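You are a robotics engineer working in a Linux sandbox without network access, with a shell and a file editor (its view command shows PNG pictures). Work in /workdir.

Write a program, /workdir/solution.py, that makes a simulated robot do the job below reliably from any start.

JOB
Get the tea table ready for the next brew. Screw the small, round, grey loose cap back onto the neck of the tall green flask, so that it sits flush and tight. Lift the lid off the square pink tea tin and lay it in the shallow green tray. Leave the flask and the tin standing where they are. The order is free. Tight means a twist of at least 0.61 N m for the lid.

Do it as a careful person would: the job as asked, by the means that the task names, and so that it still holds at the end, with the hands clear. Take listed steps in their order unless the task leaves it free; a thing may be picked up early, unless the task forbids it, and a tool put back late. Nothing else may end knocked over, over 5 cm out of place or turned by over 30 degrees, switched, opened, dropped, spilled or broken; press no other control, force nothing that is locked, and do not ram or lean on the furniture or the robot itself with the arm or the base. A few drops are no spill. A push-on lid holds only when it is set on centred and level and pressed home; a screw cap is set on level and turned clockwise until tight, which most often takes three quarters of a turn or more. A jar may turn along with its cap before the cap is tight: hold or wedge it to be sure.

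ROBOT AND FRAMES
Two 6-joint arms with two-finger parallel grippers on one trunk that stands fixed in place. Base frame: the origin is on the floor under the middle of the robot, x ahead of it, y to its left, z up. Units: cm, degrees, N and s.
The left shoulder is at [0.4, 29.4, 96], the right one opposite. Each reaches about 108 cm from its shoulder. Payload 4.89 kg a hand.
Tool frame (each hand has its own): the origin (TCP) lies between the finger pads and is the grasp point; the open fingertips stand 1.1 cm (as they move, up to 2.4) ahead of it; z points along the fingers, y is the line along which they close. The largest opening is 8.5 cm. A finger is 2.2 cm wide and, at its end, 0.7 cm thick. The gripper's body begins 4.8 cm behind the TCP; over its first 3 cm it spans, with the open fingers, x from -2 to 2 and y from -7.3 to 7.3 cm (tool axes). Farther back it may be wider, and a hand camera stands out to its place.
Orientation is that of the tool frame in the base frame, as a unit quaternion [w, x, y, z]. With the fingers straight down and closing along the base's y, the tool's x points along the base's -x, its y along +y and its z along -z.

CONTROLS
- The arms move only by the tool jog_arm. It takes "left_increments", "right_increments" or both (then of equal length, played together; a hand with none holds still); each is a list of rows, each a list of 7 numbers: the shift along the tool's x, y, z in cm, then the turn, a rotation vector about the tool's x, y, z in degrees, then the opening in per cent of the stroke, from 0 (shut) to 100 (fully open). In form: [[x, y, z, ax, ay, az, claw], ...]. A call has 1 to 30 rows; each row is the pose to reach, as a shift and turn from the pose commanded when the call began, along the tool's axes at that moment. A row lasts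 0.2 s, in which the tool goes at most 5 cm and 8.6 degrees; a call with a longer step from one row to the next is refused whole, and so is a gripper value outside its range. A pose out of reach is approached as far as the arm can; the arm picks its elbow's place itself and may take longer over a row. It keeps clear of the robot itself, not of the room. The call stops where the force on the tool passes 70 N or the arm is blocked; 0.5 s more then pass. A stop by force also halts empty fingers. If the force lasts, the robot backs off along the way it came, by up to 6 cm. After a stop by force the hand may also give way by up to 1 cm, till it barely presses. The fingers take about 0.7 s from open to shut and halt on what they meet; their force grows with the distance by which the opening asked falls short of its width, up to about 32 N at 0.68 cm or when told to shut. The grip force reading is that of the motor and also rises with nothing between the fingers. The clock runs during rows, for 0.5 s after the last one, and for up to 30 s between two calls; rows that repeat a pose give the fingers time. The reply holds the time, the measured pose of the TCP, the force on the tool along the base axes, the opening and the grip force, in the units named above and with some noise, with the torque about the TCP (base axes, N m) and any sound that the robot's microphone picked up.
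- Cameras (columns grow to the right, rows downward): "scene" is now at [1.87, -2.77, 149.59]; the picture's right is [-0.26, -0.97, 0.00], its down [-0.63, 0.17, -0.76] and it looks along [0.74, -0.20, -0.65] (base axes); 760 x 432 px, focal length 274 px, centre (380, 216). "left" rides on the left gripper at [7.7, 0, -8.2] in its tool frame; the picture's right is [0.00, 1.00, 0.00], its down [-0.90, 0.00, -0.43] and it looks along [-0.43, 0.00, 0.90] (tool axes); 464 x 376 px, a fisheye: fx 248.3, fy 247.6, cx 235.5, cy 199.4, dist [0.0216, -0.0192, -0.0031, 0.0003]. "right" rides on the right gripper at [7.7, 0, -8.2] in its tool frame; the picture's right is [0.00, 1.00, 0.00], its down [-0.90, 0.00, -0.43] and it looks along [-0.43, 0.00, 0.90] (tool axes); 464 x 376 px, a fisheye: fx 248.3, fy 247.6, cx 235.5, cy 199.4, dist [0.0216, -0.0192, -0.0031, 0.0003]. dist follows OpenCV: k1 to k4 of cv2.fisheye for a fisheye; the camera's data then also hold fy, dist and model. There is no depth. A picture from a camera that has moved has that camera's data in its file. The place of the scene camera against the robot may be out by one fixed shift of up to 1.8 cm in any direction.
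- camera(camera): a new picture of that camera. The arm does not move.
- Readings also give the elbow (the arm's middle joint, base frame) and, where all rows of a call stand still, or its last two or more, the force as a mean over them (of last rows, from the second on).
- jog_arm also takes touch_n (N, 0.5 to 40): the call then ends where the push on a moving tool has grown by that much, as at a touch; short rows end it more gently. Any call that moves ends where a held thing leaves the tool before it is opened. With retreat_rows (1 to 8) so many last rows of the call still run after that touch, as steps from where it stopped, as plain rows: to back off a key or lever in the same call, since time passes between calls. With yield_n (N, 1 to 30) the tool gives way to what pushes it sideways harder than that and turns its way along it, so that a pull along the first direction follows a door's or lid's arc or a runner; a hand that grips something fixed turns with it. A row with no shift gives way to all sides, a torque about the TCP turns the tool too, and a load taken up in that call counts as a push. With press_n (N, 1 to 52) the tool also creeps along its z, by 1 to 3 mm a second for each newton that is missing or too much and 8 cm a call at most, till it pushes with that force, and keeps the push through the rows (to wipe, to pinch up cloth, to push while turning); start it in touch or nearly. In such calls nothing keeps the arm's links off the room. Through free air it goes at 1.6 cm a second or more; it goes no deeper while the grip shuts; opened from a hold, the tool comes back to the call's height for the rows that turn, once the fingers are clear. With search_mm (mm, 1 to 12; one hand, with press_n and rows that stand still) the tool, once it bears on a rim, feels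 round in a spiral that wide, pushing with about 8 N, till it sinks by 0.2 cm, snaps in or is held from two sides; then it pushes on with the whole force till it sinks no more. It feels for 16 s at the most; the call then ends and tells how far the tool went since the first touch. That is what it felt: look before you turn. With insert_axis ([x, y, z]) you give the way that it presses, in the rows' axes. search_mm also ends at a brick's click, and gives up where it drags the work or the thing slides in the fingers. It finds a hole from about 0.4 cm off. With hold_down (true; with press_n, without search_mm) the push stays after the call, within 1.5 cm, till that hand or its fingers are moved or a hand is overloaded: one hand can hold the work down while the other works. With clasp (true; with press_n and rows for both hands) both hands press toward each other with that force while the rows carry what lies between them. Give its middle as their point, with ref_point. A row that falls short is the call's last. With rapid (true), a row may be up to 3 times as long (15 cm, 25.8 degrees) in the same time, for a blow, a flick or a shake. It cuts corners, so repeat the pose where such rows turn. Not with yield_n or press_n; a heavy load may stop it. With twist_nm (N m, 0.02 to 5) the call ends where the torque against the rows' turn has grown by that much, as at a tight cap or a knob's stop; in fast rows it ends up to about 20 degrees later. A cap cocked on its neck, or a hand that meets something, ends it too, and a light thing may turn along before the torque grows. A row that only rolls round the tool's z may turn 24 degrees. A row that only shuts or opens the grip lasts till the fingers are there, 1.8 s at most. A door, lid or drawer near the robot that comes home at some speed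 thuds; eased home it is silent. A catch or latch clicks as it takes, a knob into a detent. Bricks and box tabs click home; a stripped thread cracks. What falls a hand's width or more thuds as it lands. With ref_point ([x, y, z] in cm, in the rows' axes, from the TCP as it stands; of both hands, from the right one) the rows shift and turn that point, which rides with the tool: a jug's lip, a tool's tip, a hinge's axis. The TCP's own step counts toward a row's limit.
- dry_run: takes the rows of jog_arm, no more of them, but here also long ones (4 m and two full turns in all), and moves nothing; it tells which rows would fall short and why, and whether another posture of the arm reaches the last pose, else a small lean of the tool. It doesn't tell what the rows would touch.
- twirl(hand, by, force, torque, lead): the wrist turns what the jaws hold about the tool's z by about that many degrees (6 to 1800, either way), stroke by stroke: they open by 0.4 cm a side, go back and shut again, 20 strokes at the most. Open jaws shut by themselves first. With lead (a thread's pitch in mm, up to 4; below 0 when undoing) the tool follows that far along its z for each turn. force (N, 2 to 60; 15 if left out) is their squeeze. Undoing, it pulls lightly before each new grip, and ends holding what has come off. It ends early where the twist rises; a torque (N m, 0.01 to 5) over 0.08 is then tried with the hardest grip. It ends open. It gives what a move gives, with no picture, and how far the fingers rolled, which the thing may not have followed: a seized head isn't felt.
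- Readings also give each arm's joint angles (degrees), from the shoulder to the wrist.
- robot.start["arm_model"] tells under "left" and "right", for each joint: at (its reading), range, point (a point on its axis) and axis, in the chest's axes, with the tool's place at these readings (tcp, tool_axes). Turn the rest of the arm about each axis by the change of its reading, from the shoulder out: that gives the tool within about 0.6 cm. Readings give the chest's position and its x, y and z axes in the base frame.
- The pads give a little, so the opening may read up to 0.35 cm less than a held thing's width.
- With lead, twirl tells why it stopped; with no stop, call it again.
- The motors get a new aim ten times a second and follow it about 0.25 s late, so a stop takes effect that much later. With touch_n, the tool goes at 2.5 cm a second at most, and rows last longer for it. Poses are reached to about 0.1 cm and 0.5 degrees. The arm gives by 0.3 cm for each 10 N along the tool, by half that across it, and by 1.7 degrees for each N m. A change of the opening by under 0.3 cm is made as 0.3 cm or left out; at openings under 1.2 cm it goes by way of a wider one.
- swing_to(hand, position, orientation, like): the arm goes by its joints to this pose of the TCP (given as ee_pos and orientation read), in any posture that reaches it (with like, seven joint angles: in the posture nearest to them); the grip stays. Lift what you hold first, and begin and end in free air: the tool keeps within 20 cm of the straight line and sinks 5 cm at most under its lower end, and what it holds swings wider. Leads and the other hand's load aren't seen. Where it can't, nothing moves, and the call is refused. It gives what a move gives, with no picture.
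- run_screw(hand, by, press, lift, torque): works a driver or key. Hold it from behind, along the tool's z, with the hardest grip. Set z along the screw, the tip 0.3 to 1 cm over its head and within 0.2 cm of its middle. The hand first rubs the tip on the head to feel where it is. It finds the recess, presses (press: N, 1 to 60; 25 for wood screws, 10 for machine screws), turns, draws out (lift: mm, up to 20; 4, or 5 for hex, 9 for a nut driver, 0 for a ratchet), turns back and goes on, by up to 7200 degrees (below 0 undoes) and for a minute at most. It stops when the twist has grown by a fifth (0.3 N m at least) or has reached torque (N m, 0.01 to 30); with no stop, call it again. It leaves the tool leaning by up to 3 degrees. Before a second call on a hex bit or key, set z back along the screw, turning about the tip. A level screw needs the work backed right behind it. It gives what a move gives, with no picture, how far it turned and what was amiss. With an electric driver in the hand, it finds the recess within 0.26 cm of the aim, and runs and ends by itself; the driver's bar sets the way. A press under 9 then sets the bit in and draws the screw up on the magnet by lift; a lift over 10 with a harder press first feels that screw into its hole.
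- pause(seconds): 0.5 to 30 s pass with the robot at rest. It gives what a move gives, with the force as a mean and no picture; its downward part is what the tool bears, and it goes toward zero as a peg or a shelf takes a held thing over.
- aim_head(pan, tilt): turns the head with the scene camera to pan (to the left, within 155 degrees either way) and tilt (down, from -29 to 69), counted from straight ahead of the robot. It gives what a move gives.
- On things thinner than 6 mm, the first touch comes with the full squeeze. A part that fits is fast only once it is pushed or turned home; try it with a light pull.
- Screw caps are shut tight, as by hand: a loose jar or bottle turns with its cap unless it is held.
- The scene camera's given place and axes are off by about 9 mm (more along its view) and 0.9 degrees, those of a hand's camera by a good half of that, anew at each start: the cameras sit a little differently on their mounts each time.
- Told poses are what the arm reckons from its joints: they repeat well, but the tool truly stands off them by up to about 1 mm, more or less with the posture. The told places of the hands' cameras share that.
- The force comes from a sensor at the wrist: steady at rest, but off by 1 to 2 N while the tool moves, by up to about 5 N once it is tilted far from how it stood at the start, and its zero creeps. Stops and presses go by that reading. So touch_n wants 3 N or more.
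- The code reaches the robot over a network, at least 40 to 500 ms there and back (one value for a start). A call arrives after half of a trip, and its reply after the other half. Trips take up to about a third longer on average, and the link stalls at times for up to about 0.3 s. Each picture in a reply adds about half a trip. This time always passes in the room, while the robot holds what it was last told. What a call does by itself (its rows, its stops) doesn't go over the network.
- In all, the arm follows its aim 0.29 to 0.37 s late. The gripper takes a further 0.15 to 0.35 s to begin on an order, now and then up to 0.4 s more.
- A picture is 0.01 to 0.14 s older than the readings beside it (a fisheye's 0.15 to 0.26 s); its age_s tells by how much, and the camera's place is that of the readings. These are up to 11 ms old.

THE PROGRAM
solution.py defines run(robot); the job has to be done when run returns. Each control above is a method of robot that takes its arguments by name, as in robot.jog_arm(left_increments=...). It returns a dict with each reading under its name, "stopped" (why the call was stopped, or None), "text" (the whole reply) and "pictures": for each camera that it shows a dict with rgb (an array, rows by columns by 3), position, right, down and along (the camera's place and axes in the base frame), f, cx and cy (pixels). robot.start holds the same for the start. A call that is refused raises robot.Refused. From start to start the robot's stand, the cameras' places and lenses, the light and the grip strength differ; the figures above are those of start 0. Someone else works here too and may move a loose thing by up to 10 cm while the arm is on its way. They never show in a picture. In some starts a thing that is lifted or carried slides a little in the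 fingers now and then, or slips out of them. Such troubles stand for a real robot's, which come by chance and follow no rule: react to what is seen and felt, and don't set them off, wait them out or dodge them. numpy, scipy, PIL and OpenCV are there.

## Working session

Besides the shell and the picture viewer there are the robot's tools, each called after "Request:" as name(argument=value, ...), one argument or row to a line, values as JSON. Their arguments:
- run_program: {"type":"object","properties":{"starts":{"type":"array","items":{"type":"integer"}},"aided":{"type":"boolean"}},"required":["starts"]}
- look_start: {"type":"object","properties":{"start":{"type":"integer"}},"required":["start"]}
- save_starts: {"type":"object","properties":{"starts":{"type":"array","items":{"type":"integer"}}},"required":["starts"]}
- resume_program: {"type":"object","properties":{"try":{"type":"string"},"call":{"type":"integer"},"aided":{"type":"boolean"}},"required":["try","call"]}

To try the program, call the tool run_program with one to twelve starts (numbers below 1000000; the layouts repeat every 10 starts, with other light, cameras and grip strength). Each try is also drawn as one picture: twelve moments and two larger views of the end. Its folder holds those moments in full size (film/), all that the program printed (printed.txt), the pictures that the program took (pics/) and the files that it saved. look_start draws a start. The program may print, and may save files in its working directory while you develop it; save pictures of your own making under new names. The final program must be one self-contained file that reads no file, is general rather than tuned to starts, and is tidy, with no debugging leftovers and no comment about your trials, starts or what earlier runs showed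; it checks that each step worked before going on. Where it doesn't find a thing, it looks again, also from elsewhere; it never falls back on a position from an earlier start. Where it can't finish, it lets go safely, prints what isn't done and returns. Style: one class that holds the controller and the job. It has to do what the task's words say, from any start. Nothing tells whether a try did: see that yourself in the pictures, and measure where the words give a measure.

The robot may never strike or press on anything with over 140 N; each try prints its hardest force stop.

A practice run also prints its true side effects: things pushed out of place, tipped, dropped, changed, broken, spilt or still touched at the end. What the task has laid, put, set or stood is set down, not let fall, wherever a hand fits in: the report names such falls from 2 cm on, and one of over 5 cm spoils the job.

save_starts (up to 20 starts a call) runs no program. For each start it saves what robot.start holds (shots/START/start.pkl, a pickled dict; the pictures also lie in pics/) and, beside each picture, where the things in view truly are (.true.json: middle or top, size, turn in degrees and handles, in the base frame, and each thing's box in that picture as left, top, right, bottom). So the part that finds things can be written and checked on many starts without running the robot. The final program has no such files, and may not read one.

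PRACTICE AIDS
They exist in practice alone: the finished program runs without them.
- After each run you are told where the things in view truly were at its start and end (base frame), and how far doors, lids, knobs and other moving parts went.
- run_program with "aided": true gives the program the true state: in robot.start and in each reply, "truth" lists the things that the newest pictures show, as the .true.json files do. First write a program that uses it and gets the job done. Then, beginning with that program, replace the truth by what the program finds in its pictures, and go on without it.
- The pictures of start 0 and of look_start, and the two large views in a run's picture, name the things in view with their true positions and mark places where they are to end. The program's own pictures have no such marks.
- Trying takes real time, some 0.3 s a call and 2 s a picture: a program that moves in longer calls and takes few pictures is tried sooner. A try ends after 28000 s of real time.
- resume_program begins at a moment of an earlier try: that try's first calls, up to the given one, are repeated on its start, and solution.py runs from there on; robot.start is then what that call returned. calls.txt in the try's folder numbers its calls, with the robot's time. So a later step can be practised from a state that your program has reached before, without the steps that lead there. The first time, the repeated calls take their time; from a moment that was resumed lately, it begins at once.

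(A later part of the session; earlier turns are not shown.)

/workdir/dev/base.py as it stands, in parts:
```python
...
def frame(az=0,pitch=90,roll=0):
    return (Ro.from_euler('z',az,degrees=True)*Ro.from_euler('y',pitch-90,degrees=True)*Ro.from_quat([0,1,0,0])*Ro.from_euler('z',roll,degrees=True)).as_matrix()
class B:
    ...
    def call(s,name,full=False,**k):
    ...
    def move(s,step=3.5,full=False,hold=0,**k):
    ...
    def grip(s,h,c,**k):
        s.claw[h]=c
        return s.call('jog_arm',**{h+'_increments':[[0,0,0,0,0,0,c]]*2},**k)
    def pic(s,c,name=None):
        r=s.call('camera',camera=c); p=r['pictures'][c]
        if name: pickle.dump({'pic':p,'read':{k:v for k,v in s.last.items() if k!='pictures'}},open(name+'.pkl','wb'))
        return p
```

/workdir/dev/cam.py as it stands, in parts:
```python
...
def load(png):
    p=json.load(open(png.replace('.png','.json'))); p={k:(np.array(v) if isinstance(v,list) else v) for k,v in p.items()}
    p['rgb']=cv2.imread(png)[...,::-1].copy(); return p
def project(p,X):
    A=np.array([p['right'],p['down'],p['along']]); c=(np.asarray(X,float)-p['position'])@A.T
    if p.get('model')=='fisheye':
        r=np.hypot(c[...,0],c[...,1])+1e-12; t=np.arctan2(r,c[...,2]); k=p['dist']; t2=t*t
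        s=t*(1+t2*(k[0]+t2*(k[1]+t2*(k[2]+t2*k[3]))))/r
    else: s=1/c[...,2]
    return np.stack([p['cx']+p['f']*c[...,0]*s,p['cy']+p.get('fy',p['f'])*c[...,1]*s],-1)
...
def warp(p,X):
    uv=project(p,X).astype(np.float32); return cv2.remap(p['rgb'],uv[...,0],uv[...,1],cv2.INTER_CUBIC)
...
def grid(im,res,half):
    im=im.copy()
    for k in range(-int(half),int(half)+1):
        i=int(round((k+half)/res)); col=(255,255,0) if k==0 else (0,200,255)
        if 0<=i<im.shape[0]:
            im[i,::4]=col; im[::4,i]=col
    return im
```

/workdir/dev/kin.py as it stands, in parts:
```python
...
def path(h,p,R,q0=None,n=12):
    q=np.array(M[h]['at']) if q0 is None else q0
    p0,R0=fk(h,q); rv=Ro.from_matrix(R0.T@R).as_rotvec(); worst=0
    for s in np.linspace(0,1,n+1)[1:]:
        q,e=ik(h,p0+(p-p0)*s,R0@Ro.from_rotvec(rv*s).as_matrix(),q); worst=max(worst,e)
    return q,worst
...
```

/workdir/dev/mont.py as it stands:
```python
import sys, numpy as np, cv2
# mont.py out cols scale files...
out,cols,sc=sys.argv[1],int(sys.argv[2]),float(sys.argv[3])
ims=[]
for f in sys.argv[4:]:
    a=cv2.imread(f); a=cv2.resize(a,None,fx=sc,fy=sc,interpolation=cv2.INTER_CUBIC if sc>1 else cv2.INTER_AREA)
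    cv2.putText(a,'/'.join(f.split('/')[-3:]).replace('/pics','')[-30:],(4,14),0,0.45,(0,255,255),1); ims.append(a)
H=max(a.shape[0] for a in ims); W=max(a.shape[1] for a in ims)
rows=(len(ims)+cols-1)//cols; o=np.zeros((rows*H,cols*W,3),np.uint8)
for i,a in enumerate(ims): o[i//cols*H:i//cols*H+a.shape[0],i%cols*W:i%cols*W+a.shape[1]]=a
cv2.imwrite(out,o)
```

```bash
cd /workdir; R=$(ls -d runs/* | tail -1); grep -v -e joint -e elbow -e chest $R/printed.txt | cut -c1-900; python3 dev/mont.py m.png 3 1 $(ls $R/pics/*.png | grep -v -e 000_)
```

```text
--1 jog_arm {} t 3.7 stopped None pics []
     left [76.95, 5.03, 100.01] [-0.001, 0.0, 1.0, 0.0] F [-0.1, 0.1, -0.2] T [-0.02, -0.04, 0.0] w 8.52 g 0.0
     right [79.94, -30.0, 112.05] [0.0, 0.0, 1.0, 0.0] F [-0.4, -0.3, 0.0] T [0.05, -0.04, -0.01] w 8.52 g 0.0
--2 jog_arm {} t 6.0 stopped None pics []
     left [77.05, 5.02, 91.68] [-0.001, 0.0, 1.0, 0.0] F [0.0, 0.2, -0.2] T [-0.03, -0.01, -0.03] w 8.52 g 0.1
     right [80.1, -30.03, 85.97] [-0.001, 0.0, 1.0, 0.0] F [-0.2, 0.0, 0.4] T [0.0, 0.0, -0.01] w 7.24 g 0.0
--3 jog_arm {'touch_n': 5} t 8.1 stopped None pics []
     right [79.99, -29.93, 82.34] [-0.001, 0.0, 1.0, 0.0] F [-0.5, -0.1, 0.0] T [0.02, -0.05, 0.01] w 7.24 g 0.2
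--4 pause {'seconds': 0.6} t 9.2 stopped None pics []
time_s: 9.2
left_ee_pos: [77.05, 5.02, 91.69]
left_orientation: [-0.001, 0.0, 1.0, 0.0]
left_force: [0.0, 0.2, -0.3]
left_mean force: [0.08, 0.18, -0.41]
left_torque: [-0.02, -0.01, -0.01]
left_gripper_width: 8.52
left_grip_force: 0.2
right_ee_pos: [79.99, -29.93, 82.36]
right_orientation: [-0.001, 0.0, 1.0, 0.0]
right_force: [-0.2, -0.4, -0.1]
right_mean force: [-0.19, -0.31, 0.0]
right_torque: [0.07, -0.01, 0.02]
right_gripper_width: 7.24
right_grip_force: 0.1
head pan, tilt: [-14.9, 40.3]
--5 jog_arm {} t 11.4 stopped None pics []
     left [77.05, 5.01, 91.71] [0.0, 0.0, 1.0, -0.001] F [-0.1, 0.1, 0.0] T [-0.02, -0.02, -0.01] w 8.16 g 31.6
--6 jog_arm {} t 13.5 stopped None pics []
     right [79.99, -29.93, 82.36] [-0.001, 0.0, 1.0, 0.0] F [-0.1, -0.5, -0.1] T [0.09, 0.0, 0.02] w 5.72 g 31.6
--7 camera {'camera': 'left'} t None stopped None pics ['left']
--8 camera {'camera': 'right'} t None stopped None pics ['right']
--9 jog_arm {} t 15.2 stopped None pics []
     left [77.04, 4.98, 91.86] [0.0, 0.0, 1.0, -0.001] F [-0.7, -0.2, -2.4] T [0.04, -0.11, -0.02] w 8.16 g 31.3
--10 jog_arm {} t 16.6 stopped None pics []
     left [76.93, 5.04, 92.38] [0.0, 0.0, 1.0, -0.001] F [-0.2, -0.3, -2.9] T [0.07, -0.03, -0.01] w 8.16 g 31.3
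--11 jog_arm {} t 18.1 stopped None pics []
     left [77.01, 4.9, 92.71] [0.001, 0.0, 1.0, 0.003] F [-0.6, -0.1, -3.2] T [0.03, -0.11, -0.02] w 8.16 g 31.8
--12 jog_arm {} t 19.6 stopped None pics []
     left [77.04, 5.04, 93.22] [-0.001, 0.0, 1.0, -0.001] F [-0.5, 0.0, -3.2] T [0.01, -0.08, 0.0] w 8.16 g 31.3
--13 jog_arm {} t 21.1 stopped None pics []
     left [76.94, 5.05, 93.96] [-0.001, 0.0, 1.0, -0.001] F [-0.5, -0.8, -3.3] T [0.13, -0.09, 0.0] w 8.16 g 31.5
--14 jog_arm {} t 22.6 stopped None pics []
     left [77.05, 4.92, 96.04] [0.002, 0.0, 1.0, 0.003] F [-0.4, -0.7, -3.2] T [0.12, -0.08, 0.0] w 8.16 g 31.7
--15 camera {'camera': 'left'} t None stopped None pics ['left']
--16 camera {'camera': 'scene'} t None stopped None pics ['scene']
[{'name': 'tea flask', 'centre': [75.0, -15.0, 92.9], 'size': [10.0, 10.0, 25.8], 'yaw': 0.0, 'tilt': 0, 'foot_top_z': [80.0, 105.8]}, {'name': 'tea tin', 'centre': [77.0, 5.0, 90.0], 'size': [7.4, 7.4, 11.3], 'yaw': 0.0, 'tilt': 0, 'foot_top_z': [84.3, 95.7]}, {'name': 'lid', 'centre': [77.0, 4.9, 95.0], 'size': [8.2, 8.2, 1.8], 'yaw': 0.0, 'tilt': 0, 'foot_top_z': [94.1, 96.0]}, {'name': 'lid', 'centre': [80.0, -29.9, 80.9], 'size': [5.8, 5.8, 1.8], 'yaw': 0.0, 'tilt': 0, 'foot_top_z': [80.0, 81.8]}, {'name': 'kit tray', 'centre': [73.0, 22.0, 81.5], 'size': [17.0, 11.0, 3.0], 'yaw': 0.0, 'tilt': 0, 'foot_top_z': [80.0, 83.0]}, {'name': 'first aid drawer', 'centre': [72.0, -14.5, 66.8], 'handles': [[52.2, -14.5, 68.0]], 'moves': 'slides', 'axis': [-1.0, 0.0, 0.0], 'now': 0.0, 'shut_open': [0.0, 31.2]}, {'name': 'mug', 'centre': [100.0, -3.0, 84.7], 'size': [11.6, 7.8, 9.5], 'yaw': 20.0
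--17 jog_arm {} t 24.8 stopped None pics []
     right [79.95, -30.0, 95.05] [0.002, 0.0, 1.0, 0.0] F [-0.7, 0.2, -0.4] T [-0.03, -0.11, -0.02] w 5.72 g 31.3
--18 camera {'camera': 'right'} t None stopped None pics ['right']
```

View /workdir/m.png

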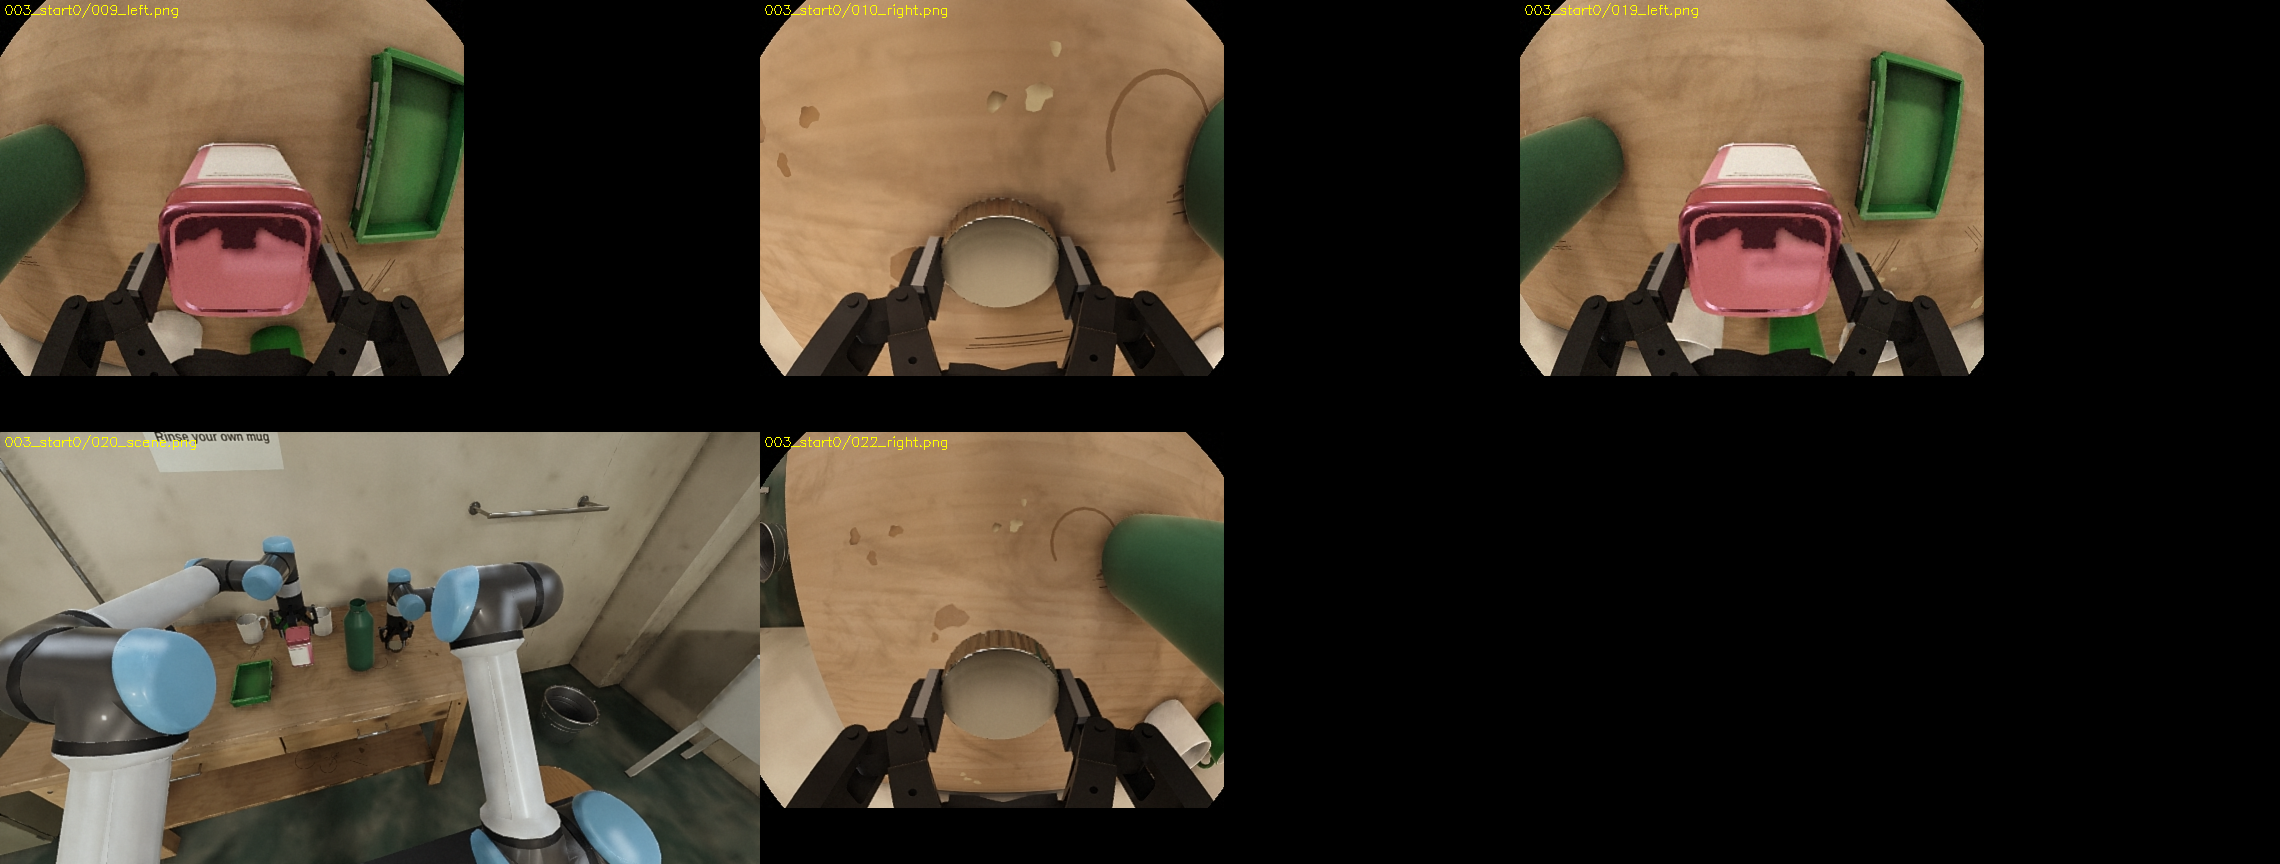

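```bash
cd /workdir; cat > dev/e3.py <<'E'
def run(robot):
    b=B(robot)
    F=np.array([75,-15.]);T=np.array([77,5.]);C=np.array([80,-30.]); Y=np.array([73,22.])
    R=frame(15,35); a=R[:,2].copy(); a[2]=0; a/=np.linalg.norm(a)
    G=np.r_[T,85.7]-a*1.0
    b.move(left=([T[0]-5,T[1]+15,112],frame(-90)),right=(G-a*14+[0,0,14],R))
    b.pic('right','c0')
    b.move(right=(G-a*10,R),touch_n=8)
    b.pic('right','c1')
    b.move(right=(G,R),touch_n=5)
    b.pic('right','c2')
    b.grip('right',0)
    print([t for t in b.call('camera',camera='right')['truth'] if t['name'] in('tea tin','lid')])
    b.move(left=([*T,100],frame(-75)))
    b.pic('left','c3')
    b.move(left=([*T,91.7],frame(-75)),touch_n=5)
    b.grip('left',0)
    b.pic('left','c4'); b.pic('scene')
    for z in (92,92.3,92.7,93.2,94,96):
        b.move(left=([*T,z],frame(-75)),right=(G,R),hold=3)
    b.pic('left','c5'); b.pic('right','c6'); r=b.call('camera',camera='scene'); print([t for t in r['truth'] if t['name'] in('tea tin','lid')])
E
cat dev/base.py dev/e3.py > solution.py
```

```text
(no output)
```

Request:
run_program(
  starts=[0],
  aided=true,
)

```text
start 0: the program ran to its end; ended at 34 s after 23 calls; force stops 1, the hardest at 80 N; side effects: tea tin is still touched; picture: runs/004_start0/film.png
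truly, at the start (base frame, cm): tea flask middle [75.0, -15.0, 92.9], turned 0.0 degrees; tea tin middle [77.0, 5.0, 85.6], turned 0.0 degrees
truly, at the end (base frame, cm): tea flask middle [75.0, -15.0, 92.9], turned 0.0 degrees; tea tin middle [77.7, 5.2, 85.7], turned 7.0 degrees; lid middle [77.7, 5.2, 90.7], turned 7.0 degrees; kit tray middle [73.0, 22.0, 81.5], turned 0.0 degrees; mug middle [100.0, -3.0, 84.7], turned 20.0 degrees; mug middle [103.0, 10.0, 84.7], turned -20.0 degrees; first aid drawer middle [72.0, -14.5, 66.8], slid to 0.0 (shut 0.0, open 31.2); mug middle [101.0, 23.0, 84.7], turned -60.0 degrees; tea drawer middle [72.0, 44.5, 66.8], slid to 0.0 (shut 0.0, open 31.2)
truly, parts that move: first aid drawer slides from 0 (shut) to 312 (open) mm: 0 at the start, 0 to 0 on the way, 0 at the end; kettle lid turns from 0 (shut) to 82 (open) degrees: -0 at the start, -0 to -0 on the way, -0 at the end; kettle switch turns from 0 (shut) to 14 (open) degrees: 0 at the start, 0 to 0 on the way, 0 at the end; tea drawer slides from 0 (shut) to 312 (open) mm: 0 at the start, 0 to 0 on the way, 0 at the end
4] F [-4.4, 1.2, 32.8] T [0.16, -0.02, 0.16] w 0.0 g 21.9
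     right [75.97, 4.75, 85.73] [0.458, -0.113, 0.879, 0.061] F [-2.2, 1.3, -0.5] T [0.2, -0.07, -0.18] w 7.56 g 31.2
--16 jog_arm {} t 28.1 stopped None pics []
     left [77.07, 4.95, 93.89] [0.005, 0.609, 0.793, 0.004] F [-5.7, 2.0, 62.3] T [0.22, 0.03, 0.11] w 0.0 g 22.0
     right [76.0, 4.73, 85.72] [0.459, -0.115, 0.879, 0.061] F [-2.5, 1.7, -0.7] T [0.29, -0.11, -0.28] w 7.56 g 30.5
--17 jog_arm {} t 29.0 stopped stopped in row 2 (left hand): the force on the tool passed its limit at 80 N (the readings are from after the stop); the commanded pose is now the measured one pics []
     left [77.25, 4.91, 93.94] [0.006, 0.608, 0.794, 0.003] F [-1.9, 0.3, 5.5] T [0.07, -0.02, 0.03] w 0.0 g 21.8
     right [76.17, 4.68, 85.7] [0.459, -0.115, 0.879, 0.063] F [-2.9, 0.0, 2.3] T [0.05, -0.12, -0.11] w 7.56 g 31.0
     | stops so far: 1, the hardest at 80 N
     | stopped in row 2 (left hand): the force on the tool passed its limit at 80 N (the readings are from after the stop); the commanded pose is now the measured one
--18 jog_arm {} t 30.5 stopped None pics []
     left [77.2, 4.96, 93.93] [0.005, 0.608, 0.794, 0.003] F [3.1, -2.5, 17.1] T [-0.03, -0.12, -0.02] w 0.0 g 21.9
     right [76.1, 4.71, 85.72] [0.459, -0.113, 0.879, 0.061] F [1.9, -1.7, 2.0] T [0.21, -0.17, -0.17] w 7.56 g 30.0
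     | stops so far: 1, the hardest at 80 N
--19 jog_arm {} t 32.0 stopped None pics []
     left [77.05, 5.05, 93.95] [0.0, 0.607, 0.794, 0.0] F [5.3, -1.6, 14.8] T [-0.02, -0.18, 0.07] w 0.0 g 21.9
     right [75.98, 4.75, 85.73] [0.457, -0.115, 0.88, 0.062] F [0.0, -1.0, 3.1] T [0.17, -0.19, -0.17] w 7.56 g 30.7
     | stops so far: 1, the hardest at 80 N
--20 jog_arm {} t 33.5 stopped None pics []
     left [76.78, 5.0, 95.07] [-0.008, 0.611, 0.792, -0.004] F [0.1, 0.3, -0.5] T [-0.03, 0.02, -0.02] w 0.0 g 25.9
     right [76.01, 4.77, 85.73] [0.455, -0.115, 0.881, 0.061] F [-1.0, 0.4, 3.8] T [0.23, 0.0, -0.07] w 7.56 g 30.9
     | stops so far: 1, the hardest at 80 N
--21 camera {'camera': 'left'} t None stopped None pics ['left']
--22 camera {'camera': 'right'} t None stopped None pics ['right']
--23 camera {'camera': 'scene'} t None stopped None pics ['scene']
[{'name': 'tea tin', 'centre': [77.7, 5.2, 85.7], 'size': [7.4, 7.4, 11.3], 'yaw': 7.0, 'tilt': 0, 'foot_top_z': [80.0, 91.3]}, {'name': 'lid', 'centre': [77.7, 5.2, 90.7], 'size': [8.2, 8.2, 1.8], 'yaw': 7.0, 'tilt': 0, 'foot_top_z': [89.8, 91.7]}]
```

```bash
cd /workdir; R=$(ls -d runs/* | tail -1); grep -v -e joint -e elbow -e chest -e 'camera {' $R/printed.txt | cut -c1-500 | head -24; python3 dev/mont.py m.png 4 0.9 $(ls $R/pics/*.png | grep -v -e 000_ -e scene)
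```

```text
--1 jog_arm {} t 3.3 stopped None pics []
     left [71.99, 19.98, 112.01] [0.0, 0.708, 0.706, 0.0] F [0.0, 0.1, 0.8] T [-0.01, 0.0, -0.01] w 8.52 g 0.0
     right [62.53, 1.15, 99.74] [0.458, -0.115, 0.879, 0.061] F [-0.8, 0.4, -0.4] T [0.01, -0.12, -0.09] w 8.52 g 0.0
--3 jog_arm {'touch_n': 8} t 9.9 stopped None pics []
     right [66.38, 2.1, 85.71] [0.458, -0.115, 0.879, 0.061] F [-0.2, 0.6, -0.3] T [0.0, -0.04, -0.08] w 8.52 g 0.1
--5 jog_arm {'touch_n': 5} t 14.7 stopped None pics []
     right [75.97, 4.77, 85.62] [0.457, -0.116, 0.88, 0.058] F [-1.6, -0.1, -1.3] T [0.05, -0.23, -0.09] w 8.52 g 0.2
--7 jog_arm {} t 16.9 stopped None pics []
     right [75.99, 4.76, 85.74] [0.458, -0.115, 0.88, 0.06] F [-0.2, 0.7, 2.0] T [0.2, -0.12, -0.11] w 7.6 g 32.0
[{'name': 'tea tin', 'centre': [77.6, 5.1, 85.7], 'size': [7.4, 7.4, 11.3], 'yaw': 5.0, 'tilt': 0, 'foot_top_z': [80.0, 91.4]}, {'name': 'lid', 'centre': [77.6, 5.2, 90.7], 'size': [8.2, 8.2, 1.8], 'yaw': 5.0, 'tilt': 0, 'foot_top_z': [89.8, 91.7]}, {'name': 'lid', 'centre': [80.0, -30.0, 80.9], 'size': [5.8, 5.8, 1.8], 'yaw': 0.0, 'tilt': 0, 'foot_top_z': [80.0, 81.8]}]
--9 jog_arm {} t 18.8 stopped None pics []
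     left [76.96, 4.99, 99.98] [-0.001, 0.608, 0.794, -0.001] F [-0.4, 0.2, -0.6] T [-0.02, -0.07, 0.0] w 8.52 g 0.2
--11 jog_arm {'touch_n': 5} t 21.7 stopped stopped in row 2 (left hand): the force on the tool changed by as much as was asked (hand on the other arm); the commanded pose now lies on the row's line, as far along as the tool got pics []
     left [77.0, 5.01, 95.58] [-0.001, 0.608, 0.794, -0.003] F [0.1, 0.0, 0.8] T [0.01, 0.03, -0.02] w 8.52 g 0.0
     | stopped in row 2 (left hand): the force on the tool changed by as much as was asked (hand on the other arm); the commanded pose now lies on the row's line, as far along as the tool got
--12 jog_arm {} t 23.8 stopped None pics []
     left [77.02, 5.02, 95.6] [0.0, 0.608, 0.794, 0.0] F [-0.2, -0.1, 0.0] T [0.04, -0.03, -0.01] w 0.0 g 26.0
--15 jog_arm {} t 25.7 stopped None pics []
     left [77.05, 4.97, 93.91] [0.006, 0.61, 0.792, 0.004] F [-4.4, 1.2, 32.8] T [0.16, -0.02, 0.16] w 0.0 g 21.9
     right [75.97, 4.75, 85.73] [0.458, -0.113, 0.879, 0.061] F [-2.2, 1.3, -0.5] T [0.2, -0.07, -0.18] w 7.56 g 31.2
--16 jog_arm {} t 28.1 stopped None pics []
     left [77.07, 4.95, 93.89] [0.005, 0.609, 0.793, 0.004] F [-5.7, 2.0, 62.3] T [0.22, 0.03, 0.11] w 0.0 g 22.0
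     right [76.0, 4.73, 85.72] [0.459, -0.115, 0.879, 0.061] F [-2.5, 1.7, -0.7] T [0.29, -0.11, -0.28] w 7.56 g 30.5
--17 jog_arm {} t 29.0 stopped stopped in row 2 (left hand): the force on the tool passed its limit at 80 N (the readings are from after the stop); the commanded pose is now the measured one pics []
```

View /workdir/m.png

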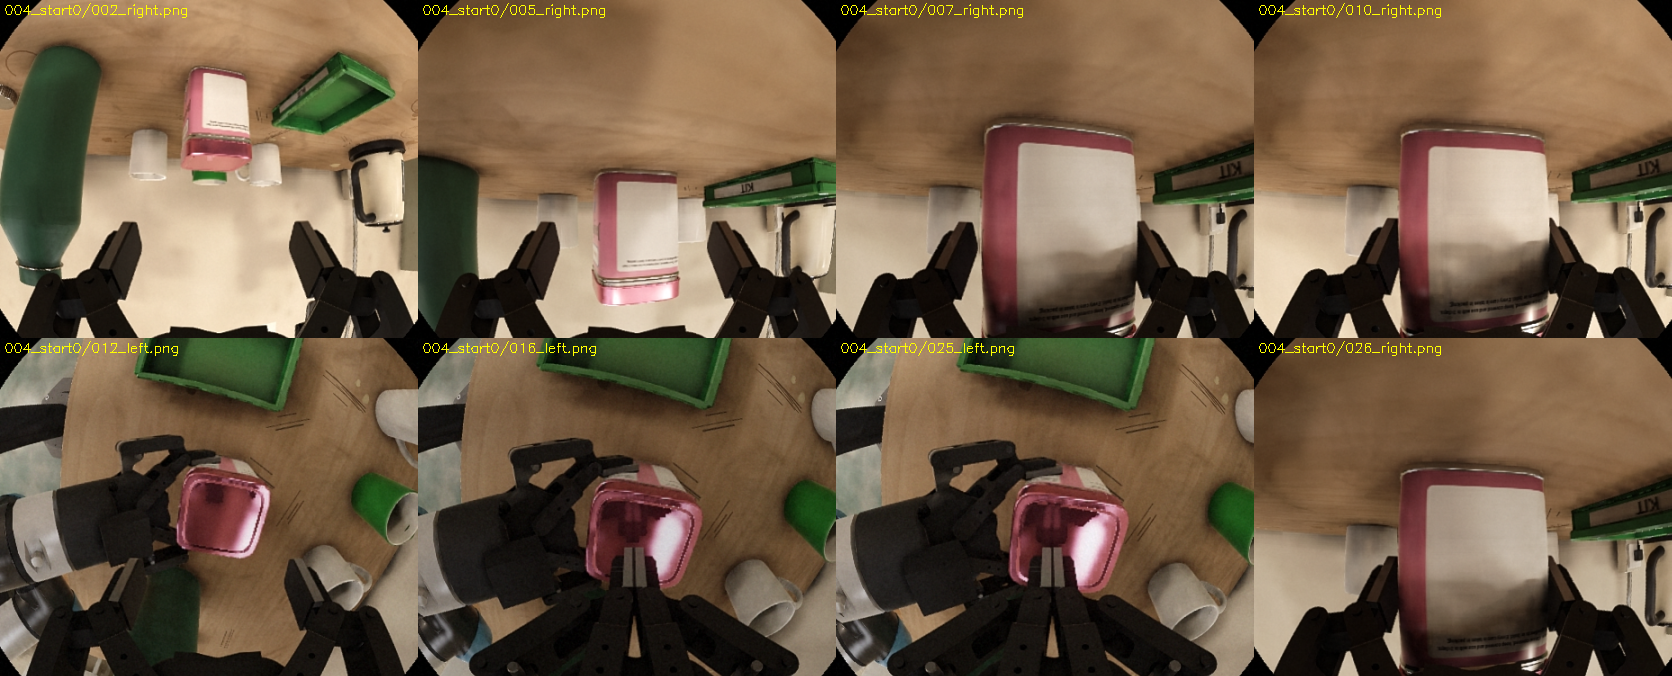

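```bash
cd /workdir; R=runs/004_start0; ls $R/film $R/pics/*scene.png; python3 - <<'E'
import cv2,glob,numpy as np
R='runs/004_start0'
f=sorted(glob.glob(R+'/film/*.png')); print(cv2.imread(f[0]).shape, cv2.imread(R+'/film.png').shape)
E
```

```text
runs/004_start0/pics/000_scene.png
runs/004_start0/pics/017_scene.png
runs/004_start0/pics/027_scene.png

runs/004_start0/film:
00_0s.png
01_10s.png
02_10s.png
03_17s.png
04_24s.png
05_24s.png
06_24s.png
07_24s.png
08_29s.png
09_34s.png
10_34s.png
11_34s.png
(400, 640, 3) (1000, 1280, 3)
```

View /workdir/runs/004_start0/film.png

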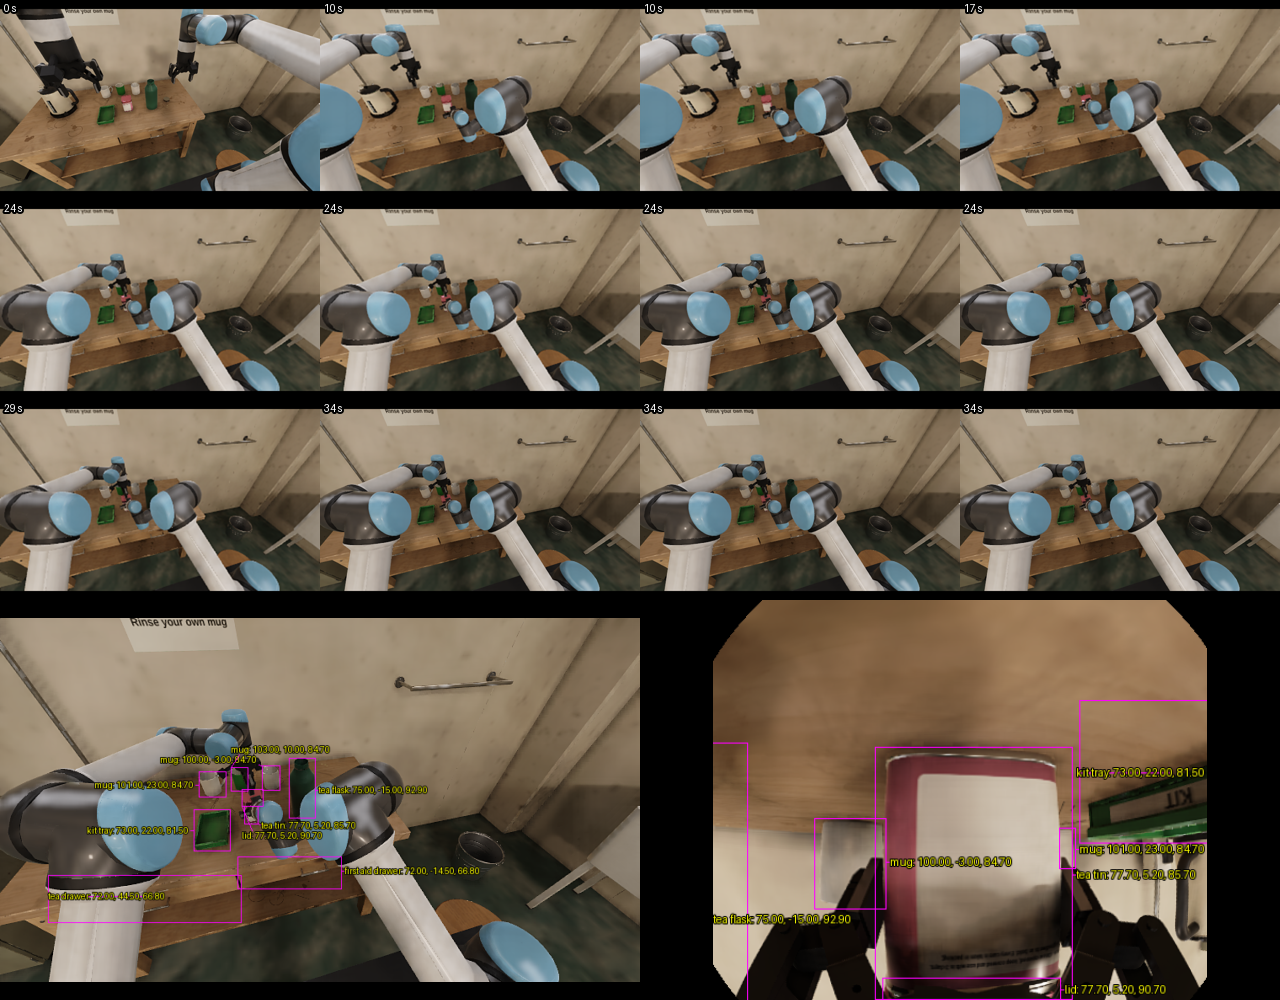

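```bash
cd /workdir; python3 - <<'E'
import sys; sys.path.insert(0,'dev')
from cam import *
from kin import frame
D='runs/004_start0/pics/'
p=load(D+'012_left.png'); im=(255*(p['rgb']/255.)**0.55).astype(np.uint8)
S=3; im=cv2.resize(im,None,fx=S,fy=S,interpolation=cv2.INTER_CUBIC)
R=frame(15,35); G=np.array([76,4.76,85.74])
for name,t in dict(tcp=[0,0,0],cam=[7.7,0,-8.2],anti=[-7.7,0,-8.2],palm=[0,0,-4.8],fl=[0,0,-14.2]).items():
    u=(project(p,G+R@np.array(t))+.5)*S; cv2.circle(im,tuple(int(v) for v in u),4,(255,255,0),-1); cv2.putText(im,name,tuple(int(v) for v in u),0,.6,(0,255,255),1)
im=im[200:1000,0:1000]
import pickle
a=pickle.load(open('shots/6/start.pkl','rb')); p=a['pictures']['scene']; i2=(255*(p['rgb']/255.)**0.55).astype(np.uint8)
i2=cv2.resize(i2,None,fx=4,fy=4,interpolation=cv2.INTER_CUBIC); G=np.array(a['left_ee_pos']);R=frame(0,90)
for name,t in dict(tcp=[0,0,0],cam=[7.7,0,-8.2],anti=[-7.7,0,-8.2],palm=[0,0,-4.8],fl=[0,0,-14.2]).items():
    u=(project(p,G+R@np.array(t))+.5)*4; cv2.circle(i2,tuple(int(v) for v in u),4,(255,255,0),-1); cv2.putText(i2,name,tuple(int(v) for v in u),0,.6,(0,255,255),1)
cv2.imwrite('m.png',np.hstack([im,i2[0:800,1000:1750]])[...,::-1])
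E
```

```text
(no output)
```

View /workdir/m.png

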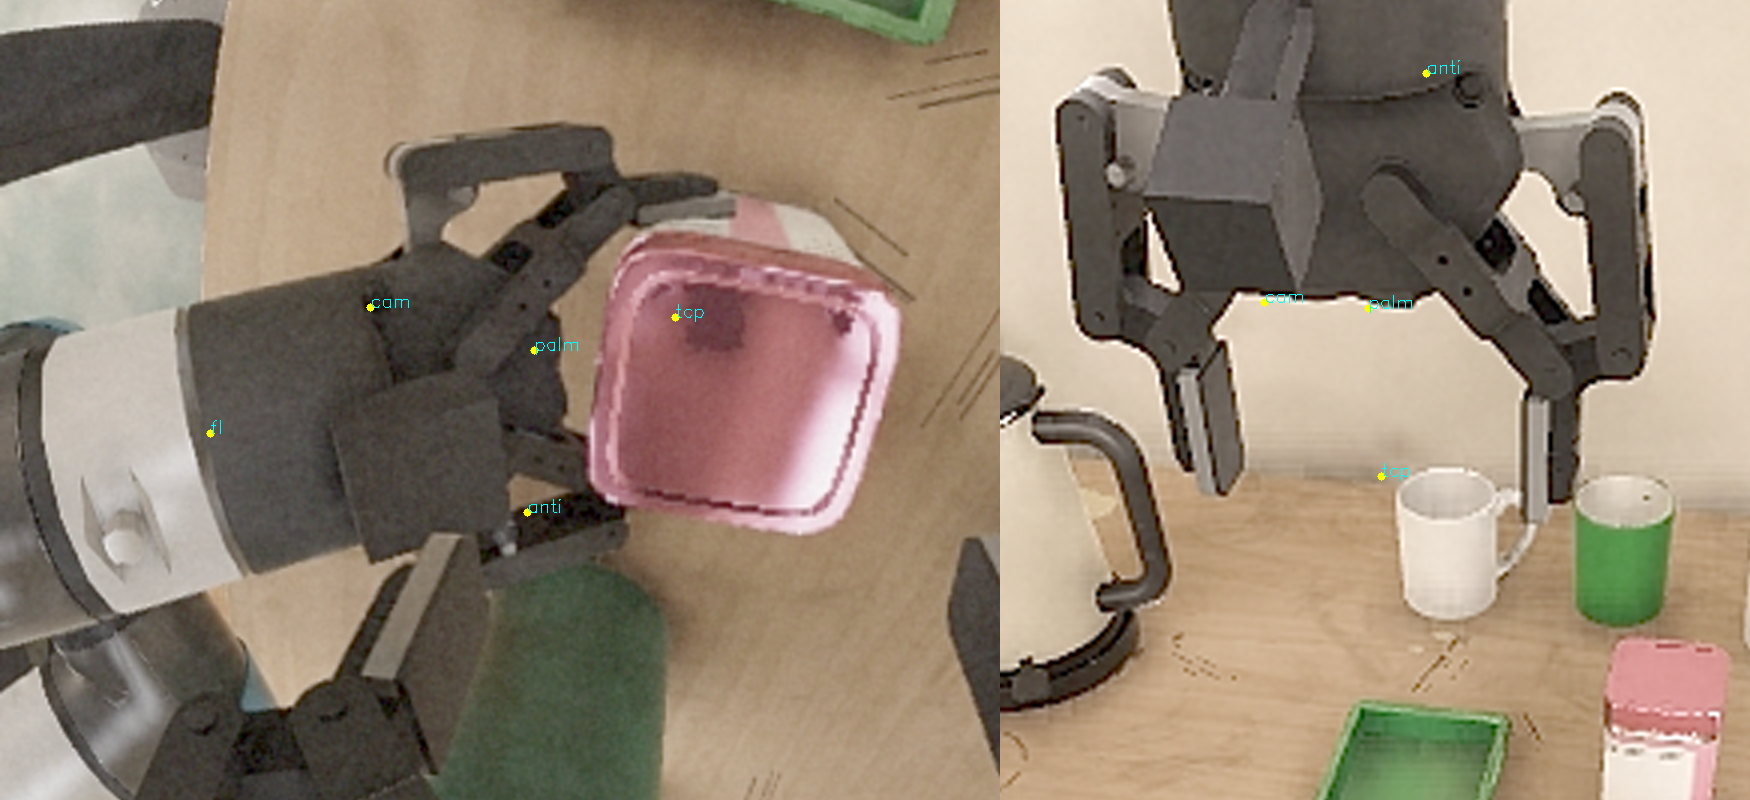

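```bash
cd /workdir; cat > dev/e4.py <<'E'
def run(robot):
    b=B(robot)
    F=np.array([75,-15.]);T=np.array([77,5.]);C=np.array([80,-30.]); Y=np.array([73,22.])
    b.move(left=([*T,100],frame(-40)),right=([40,-10,128],frame(90)))
    b.call('aim_head',pan=-10,tilt=20); b.pic('scene','d0')
    b.move(right=([40,-10,128],frame(0))); b.pic('scene','d1')
    b.move(right=([55,-35,120],frame(0)))
    r=b.move(left=([*T,91.7],frame(-40)),touch_n=4)
    b.pic('left')
    if not r['stopped']:
        b.grip('left',0); b.pic('left'); b.grip('left',100)
    b.move(left=([*T,100],frame(-40)))
    R=frame(-30,0); a=R[:,2]
    b.move(left=(np.r_[F,112]-a*15,R))
    b.move(left=(np.r_[F,105]-a*8,R))
    r=b.move(left=(np.r_[F,105.5],R),touch_n=4)
    for z in (105.5,104.5,104,103.5,103,102.5):
        r=b.move(left=(np.r_[F,z],R),touch_n=4)
        if r['stopped']: break
        b.grip('left',0); t=b.call('camera',camera='left')['truth']; print([x for x in t if x['name']=='tea flask']); b.grip('left',100)
E
cat dev/base.py dev/e4.py > solution.py
```

```text
(no output)
```

Request:
run_program(
  starts=[0],
  aided=true,
)

```text
start 0: the program ran to its end; ended at 58 s after 36 calls; force stops 0; side effects: none; picture: runs/005_start0/film.png
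truly, at the start (base frame, cm): tea flask middle [75.0, -15.0, 92.9], turned 0.0 degrees; tea tin middle [77.0, 5.0, 85.6], turned 0.0 degrees
truly, at the end (base frame, cm): tea flask middle [75.0, -15.0, 92.9], turned 0.0 degrees; tea tin middle [77.0, 5.0, 85.6], turned 0.0 degrees; lid middle [77.0, 5.0, 90.7], turned 0.0 degrees; lid middle [80.0, -30.0, 80.9], turned 0.0 degrees; mug middle [100.0, -3.0, 84.7], turned 20.0 degrees; first aid drawer middle [72.0, -14.5, 66.8], slid to 0.0 (shut 0.0, open 31.2); mug middle [103.0, 10.0, 84.7], turned -20.0 degrees; kit tray middle [73.0, 22.0, 81.5], turned 0.0 degrees
truly, parts that move: first aid drawer slides from 0 (shut) to 312 (open) mm: 0 at the start, 0 to 0 on the way, 0 at the end
 [-0.15, -0.05, -0.07] w 5.44 g 31.0
--23 camera {'camera': 'left'} t None stopped None pics ['left']
[{'name': 'tea flask', 'centre': [75.0, -15.0, 92.9], 'size': [10.0, 10.0, 25.8], 'yaw': 0.0, 'tilt': 0, 'foot_top_z': [80.0, 105.8]}]
--24 jog_arm {} t 39.4 stopped None pics []
     left [75.04, -15.0, 104.03] [0.681, 0.183, 0.685, -0.181] F [3.1, -0.2, -0.4] T [-0.12, 0.0, -0.14] w 8.52 g 0.1
--25 jog_arm {'touch_n': 4} t 40.3 stopped None pics []
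     left [75.0, -15.01, 103.46] [0.684, 0.183, 0.682, -0.18] F [2.5, -0.7, -0.5] T [-0.15, -0.01, -0.05] w 8.52 g 0.0
--26 jog_arm {} t 42.8 stopped None pics []
     left [74.92, -14.95, 103.9] [0.685, 0.184, 0.68, -0.183] F [0.2, -0.3, 6.5] T [-0.2, -0.03, 0.02] w 5.68 g 30.7
--27 camera {'camera': 'left'} t None stopped None pics ['left']
[{'name': 'tea flask', 'centre': [75.0, -15.0, 92.9], 'size': [10.0, 10.0, 25.8], 'yaw': 0.0, 'tilt': 0, 'foot_top_z': [80.0, 105.8]}]
--28 jog_arm {} t 45.5 stopped None pics []
     left [74.92, -14.95, 104.09] [0.686, 0.183, 0.68, -0.183] F [2.4, -0.3, -0.2] T [-0.12, 0.02, -0.09] w 8.52 g 0.1
--29 jog_arm {'touch_n': 4} t 46.6 stopped None pics []
     left [75.11, -15.06, 102.36] [0.682, 0.183, 0.683, -0.184] F [2.5, -0.5, -1.2] T [-0.19, -0.08, -0.06] w 8.52 g 0.1
--30 jog_arm {} t 48.7 stopped None pics []
     left [75.01, -14.98, 102.83] [0.682, 0.181, 0.684, -0.185] F [3.5, -0.1, 7.4] T [-0.21, -0.1, 0.04] w 6.8 g 30.1
--31 camera {'camera': 'left'} t None stopped None pics ['left']
[{'name': 'tea flask', 'centre': [75.0, -15.0, 92.9], 'size': [10.0, 10.0, 25.8], 'yaw': 0.0, 'tilt': 0, 'foot_top_z': [80.0, 105.8]}]
--32 jog_arm {} t 51.5 stopped None pics []
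     left [75.02, -14.96, 103.05] [0.683, 0.18, 0.683, -0.187] F [3.0, -0.1, -1.0] T [-0.17, -0.05, -0.17] w 8.52 g 0.1
--33 jog_arm {'touch_n': 4} t 52.5 stopped None pics []
     left [75.01, -15.1, 101.83] [0.682, 0.186, 0.684, -0.181] F [2.7, 0.4, 0.3] T [-0.11, 0.07, -0.22] w 8.52 g 0.0
--34 jog_arm {} t 54.8 stopped None pics []
     left [74.93, -15.03, 102.33] [0.684, 0.186, 0.682, -0.18] F [1.6, 1.9, 8.0] T [-0.12, 0.03, -0.12] w 7.36 g 29.7
--35 camera {'camera': 'left'} t None stopped None pics ['left']
[{'name': 'tea flask', 'centre': [75.0, -15.0, 92.9], 'size': [10.0, 10.0, 25.8], 'yaw': 0.0, 'tilt': 0, 'foot_top_z': [80.0, 105.8]}]
--36 jog_arm {} t 57.5 stopped None pics []
     left [74.91, -14.95, 102.59] [0.685, 0.184, 0.681, -0.182] F [2.5, -0.6, -0.2] T [-0.11, 0.02, -0.06] w 8.52 g 0.0
```

```bash
cd /workdir; R=$(ls -d runs/* | tail -1); grep -v -e joint -e elbow -e chest -e 'camera {' $R/printed.txt | cut -c1-200 | sed -n 9,36p; python3 - <<'E'
import sys,glob,pickle; sys.path.insert(0,'dev')
from cam import *
from kin import frame
R=sorted(glob.glob('runs/*'))[-1]
out=[]
for n,az in(('d0',90),('d1',0)):
    d=pickle.load(open(f'{R}/{n}.pkl','rb')); p=d['pic']; G=np.array(d['read']['right_ee_pos'])
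    g=np.arange(-16,16+1e-6,0.05); a,b=np.meshgrid(g,g,indexing='ij')
    im=warp(p,G+np.stack([0*a,-b,10-a],-1)); im=(255*(im/255.)**0.55).astype(np.uint8)
    out.append(grid(im,0.1,32))
cv2.imwrite('m.png',np.hstack(out)[...,::-1])
E
```

```text
--7 jog_arm {'touch_n': 4} t 14.9 stopped stopped in row 3 (left hand): the force on the tool changed by as much as was asked; the commanded pose now lies on the row's line, as far along as the tool g
     left [76.97, 5.0, 92.64] [-0.001, 0.341, 0.94, 0.0] F [0.0, 0.6, 0.9] T [-0.05, 0.01, -0.01] w 8.52 g 0.1
     | stopped in row 3 (left hand): the force on the tool changed by as much as was asked; the commanded pose now lies on the row's line, as far along as the tool got
--9 jog_arm {} t 16.2 stopped None pics []
     left [77.01, 4.98, 100.02] [0.001, 0.345, 0.938, 0.0] F [-0.3, 0.0, -0.6] T [0.02, -0.06, -0.02] w 8.52 g 0.0
--10 jog_arm {} t 19.5 stopped None pics []
     left [61.99, -7.49, 112.05] [0.683, 0.183, 0.683, -0.183] F [3.0, -0.5, -1.1] T [-0.18, -0.09, -0.12] w 8.52 g 0.1
--11 jog_arm {} t 20.8 stopped None pics []
     left [68.11, -10.97, 104.96] [0.683, 0.182, 0.683, -0.182] F [2.9, -1.1, -0.5] T [-0.16, -0.02, -0.02] w 8.52 g 0.0
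--12 jog_arm {'touch_n': 4} t 24.7 stopped None pics []
     left [75.02, -15.08, 105.47] [0.683, 0.182, 0.683, -0.182] F [2.2, -0.6, -0.7] T [-0.19, -0.01, -0.02] w 8.52 g 0.2
--13 jog_arm {'touch_n': 4} t 25.6 stopped None pics []
     left [75.0, -14.93, 105.56] [0.683, 0.182, 0.683, -0.182] F [2.7, -0.6, -1.0] T [-0.2, -0.04, -0.07] w 8.52 g 0.0
--14 jog_arm {} t 27.3 stopped None pics []
     left [74.98, -14.96, 105.56] [0.683, 0.183, 0.683, -0.182] F [2.2, -1.2, -0.9] T [-0.25, -0.05, 0.02] w 5.16 g 31.5
[{'name': 'tea flask', 'centre': [75.0, -15.0, 92.9], 'size': [10.0, 10.0, 25.8], 'yaw': 0.0, 'tilt': 0, 'foot_top_z': [80.0, 105.8]}]
--16 jog_arm {} t 29.0 stopped None pics []
     left [74.98, -14.96, 105.56] [0.684, 0.183, 0.683, -0.182] F [2.2, -0.4, -0.6] T [-0.17, -0.02, -0.07] w 8.52 g 0.1
--17 jog_arm {'touch_n': 4} t 30.1 stopped None pics []
     left [74.98, -15.0, 104.53] [0.684, 0.183, 0.683, -0.182] F [2.7, -0.6, -0.3] T [-0.16, 0.01, -0.07] w 8.52 g 0.1
--18 jog_arm {} t 32.5 stopped None pics []
     left [74.98, -14.99, 104.49] [0.683, 0.183, 0.682, -0.187] F [2.1, -0.6, -0.6] T [-0.12, -0.05, -0.05] w 5.32 g 31.5
[{'name': 'tea flask', 'centre': [75.0, -15.0, 92.9], 'size': [10.0, 10.0, 25.8], 'yaw': 0.0, 'tilt': 0, 'foot_top_z': [80.0, 105.8]}]
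--20 jog_arm {} t 34.2 stopped None pics []
     left [74.98, -14.99, 104.49] [0.683, 0.183, 0.682, -0.187] F [2.3, -0.6, -0.5] T [-0.14, 0.0, -0.04] w 8.48 g 0.0
--21 jog_arm {'touch_n': 4} t 35.1 stopped None pics []
     left [75.05, -15.0, 103.96] [0.683, 0.183, 0.683, -0.181] F [2.6, -0.5, -0.1] T [-0.11, 0.02, -0.05] w 8.48 g 0.0
--22 jog_arm {} t 37.6 stopped None pics []
```

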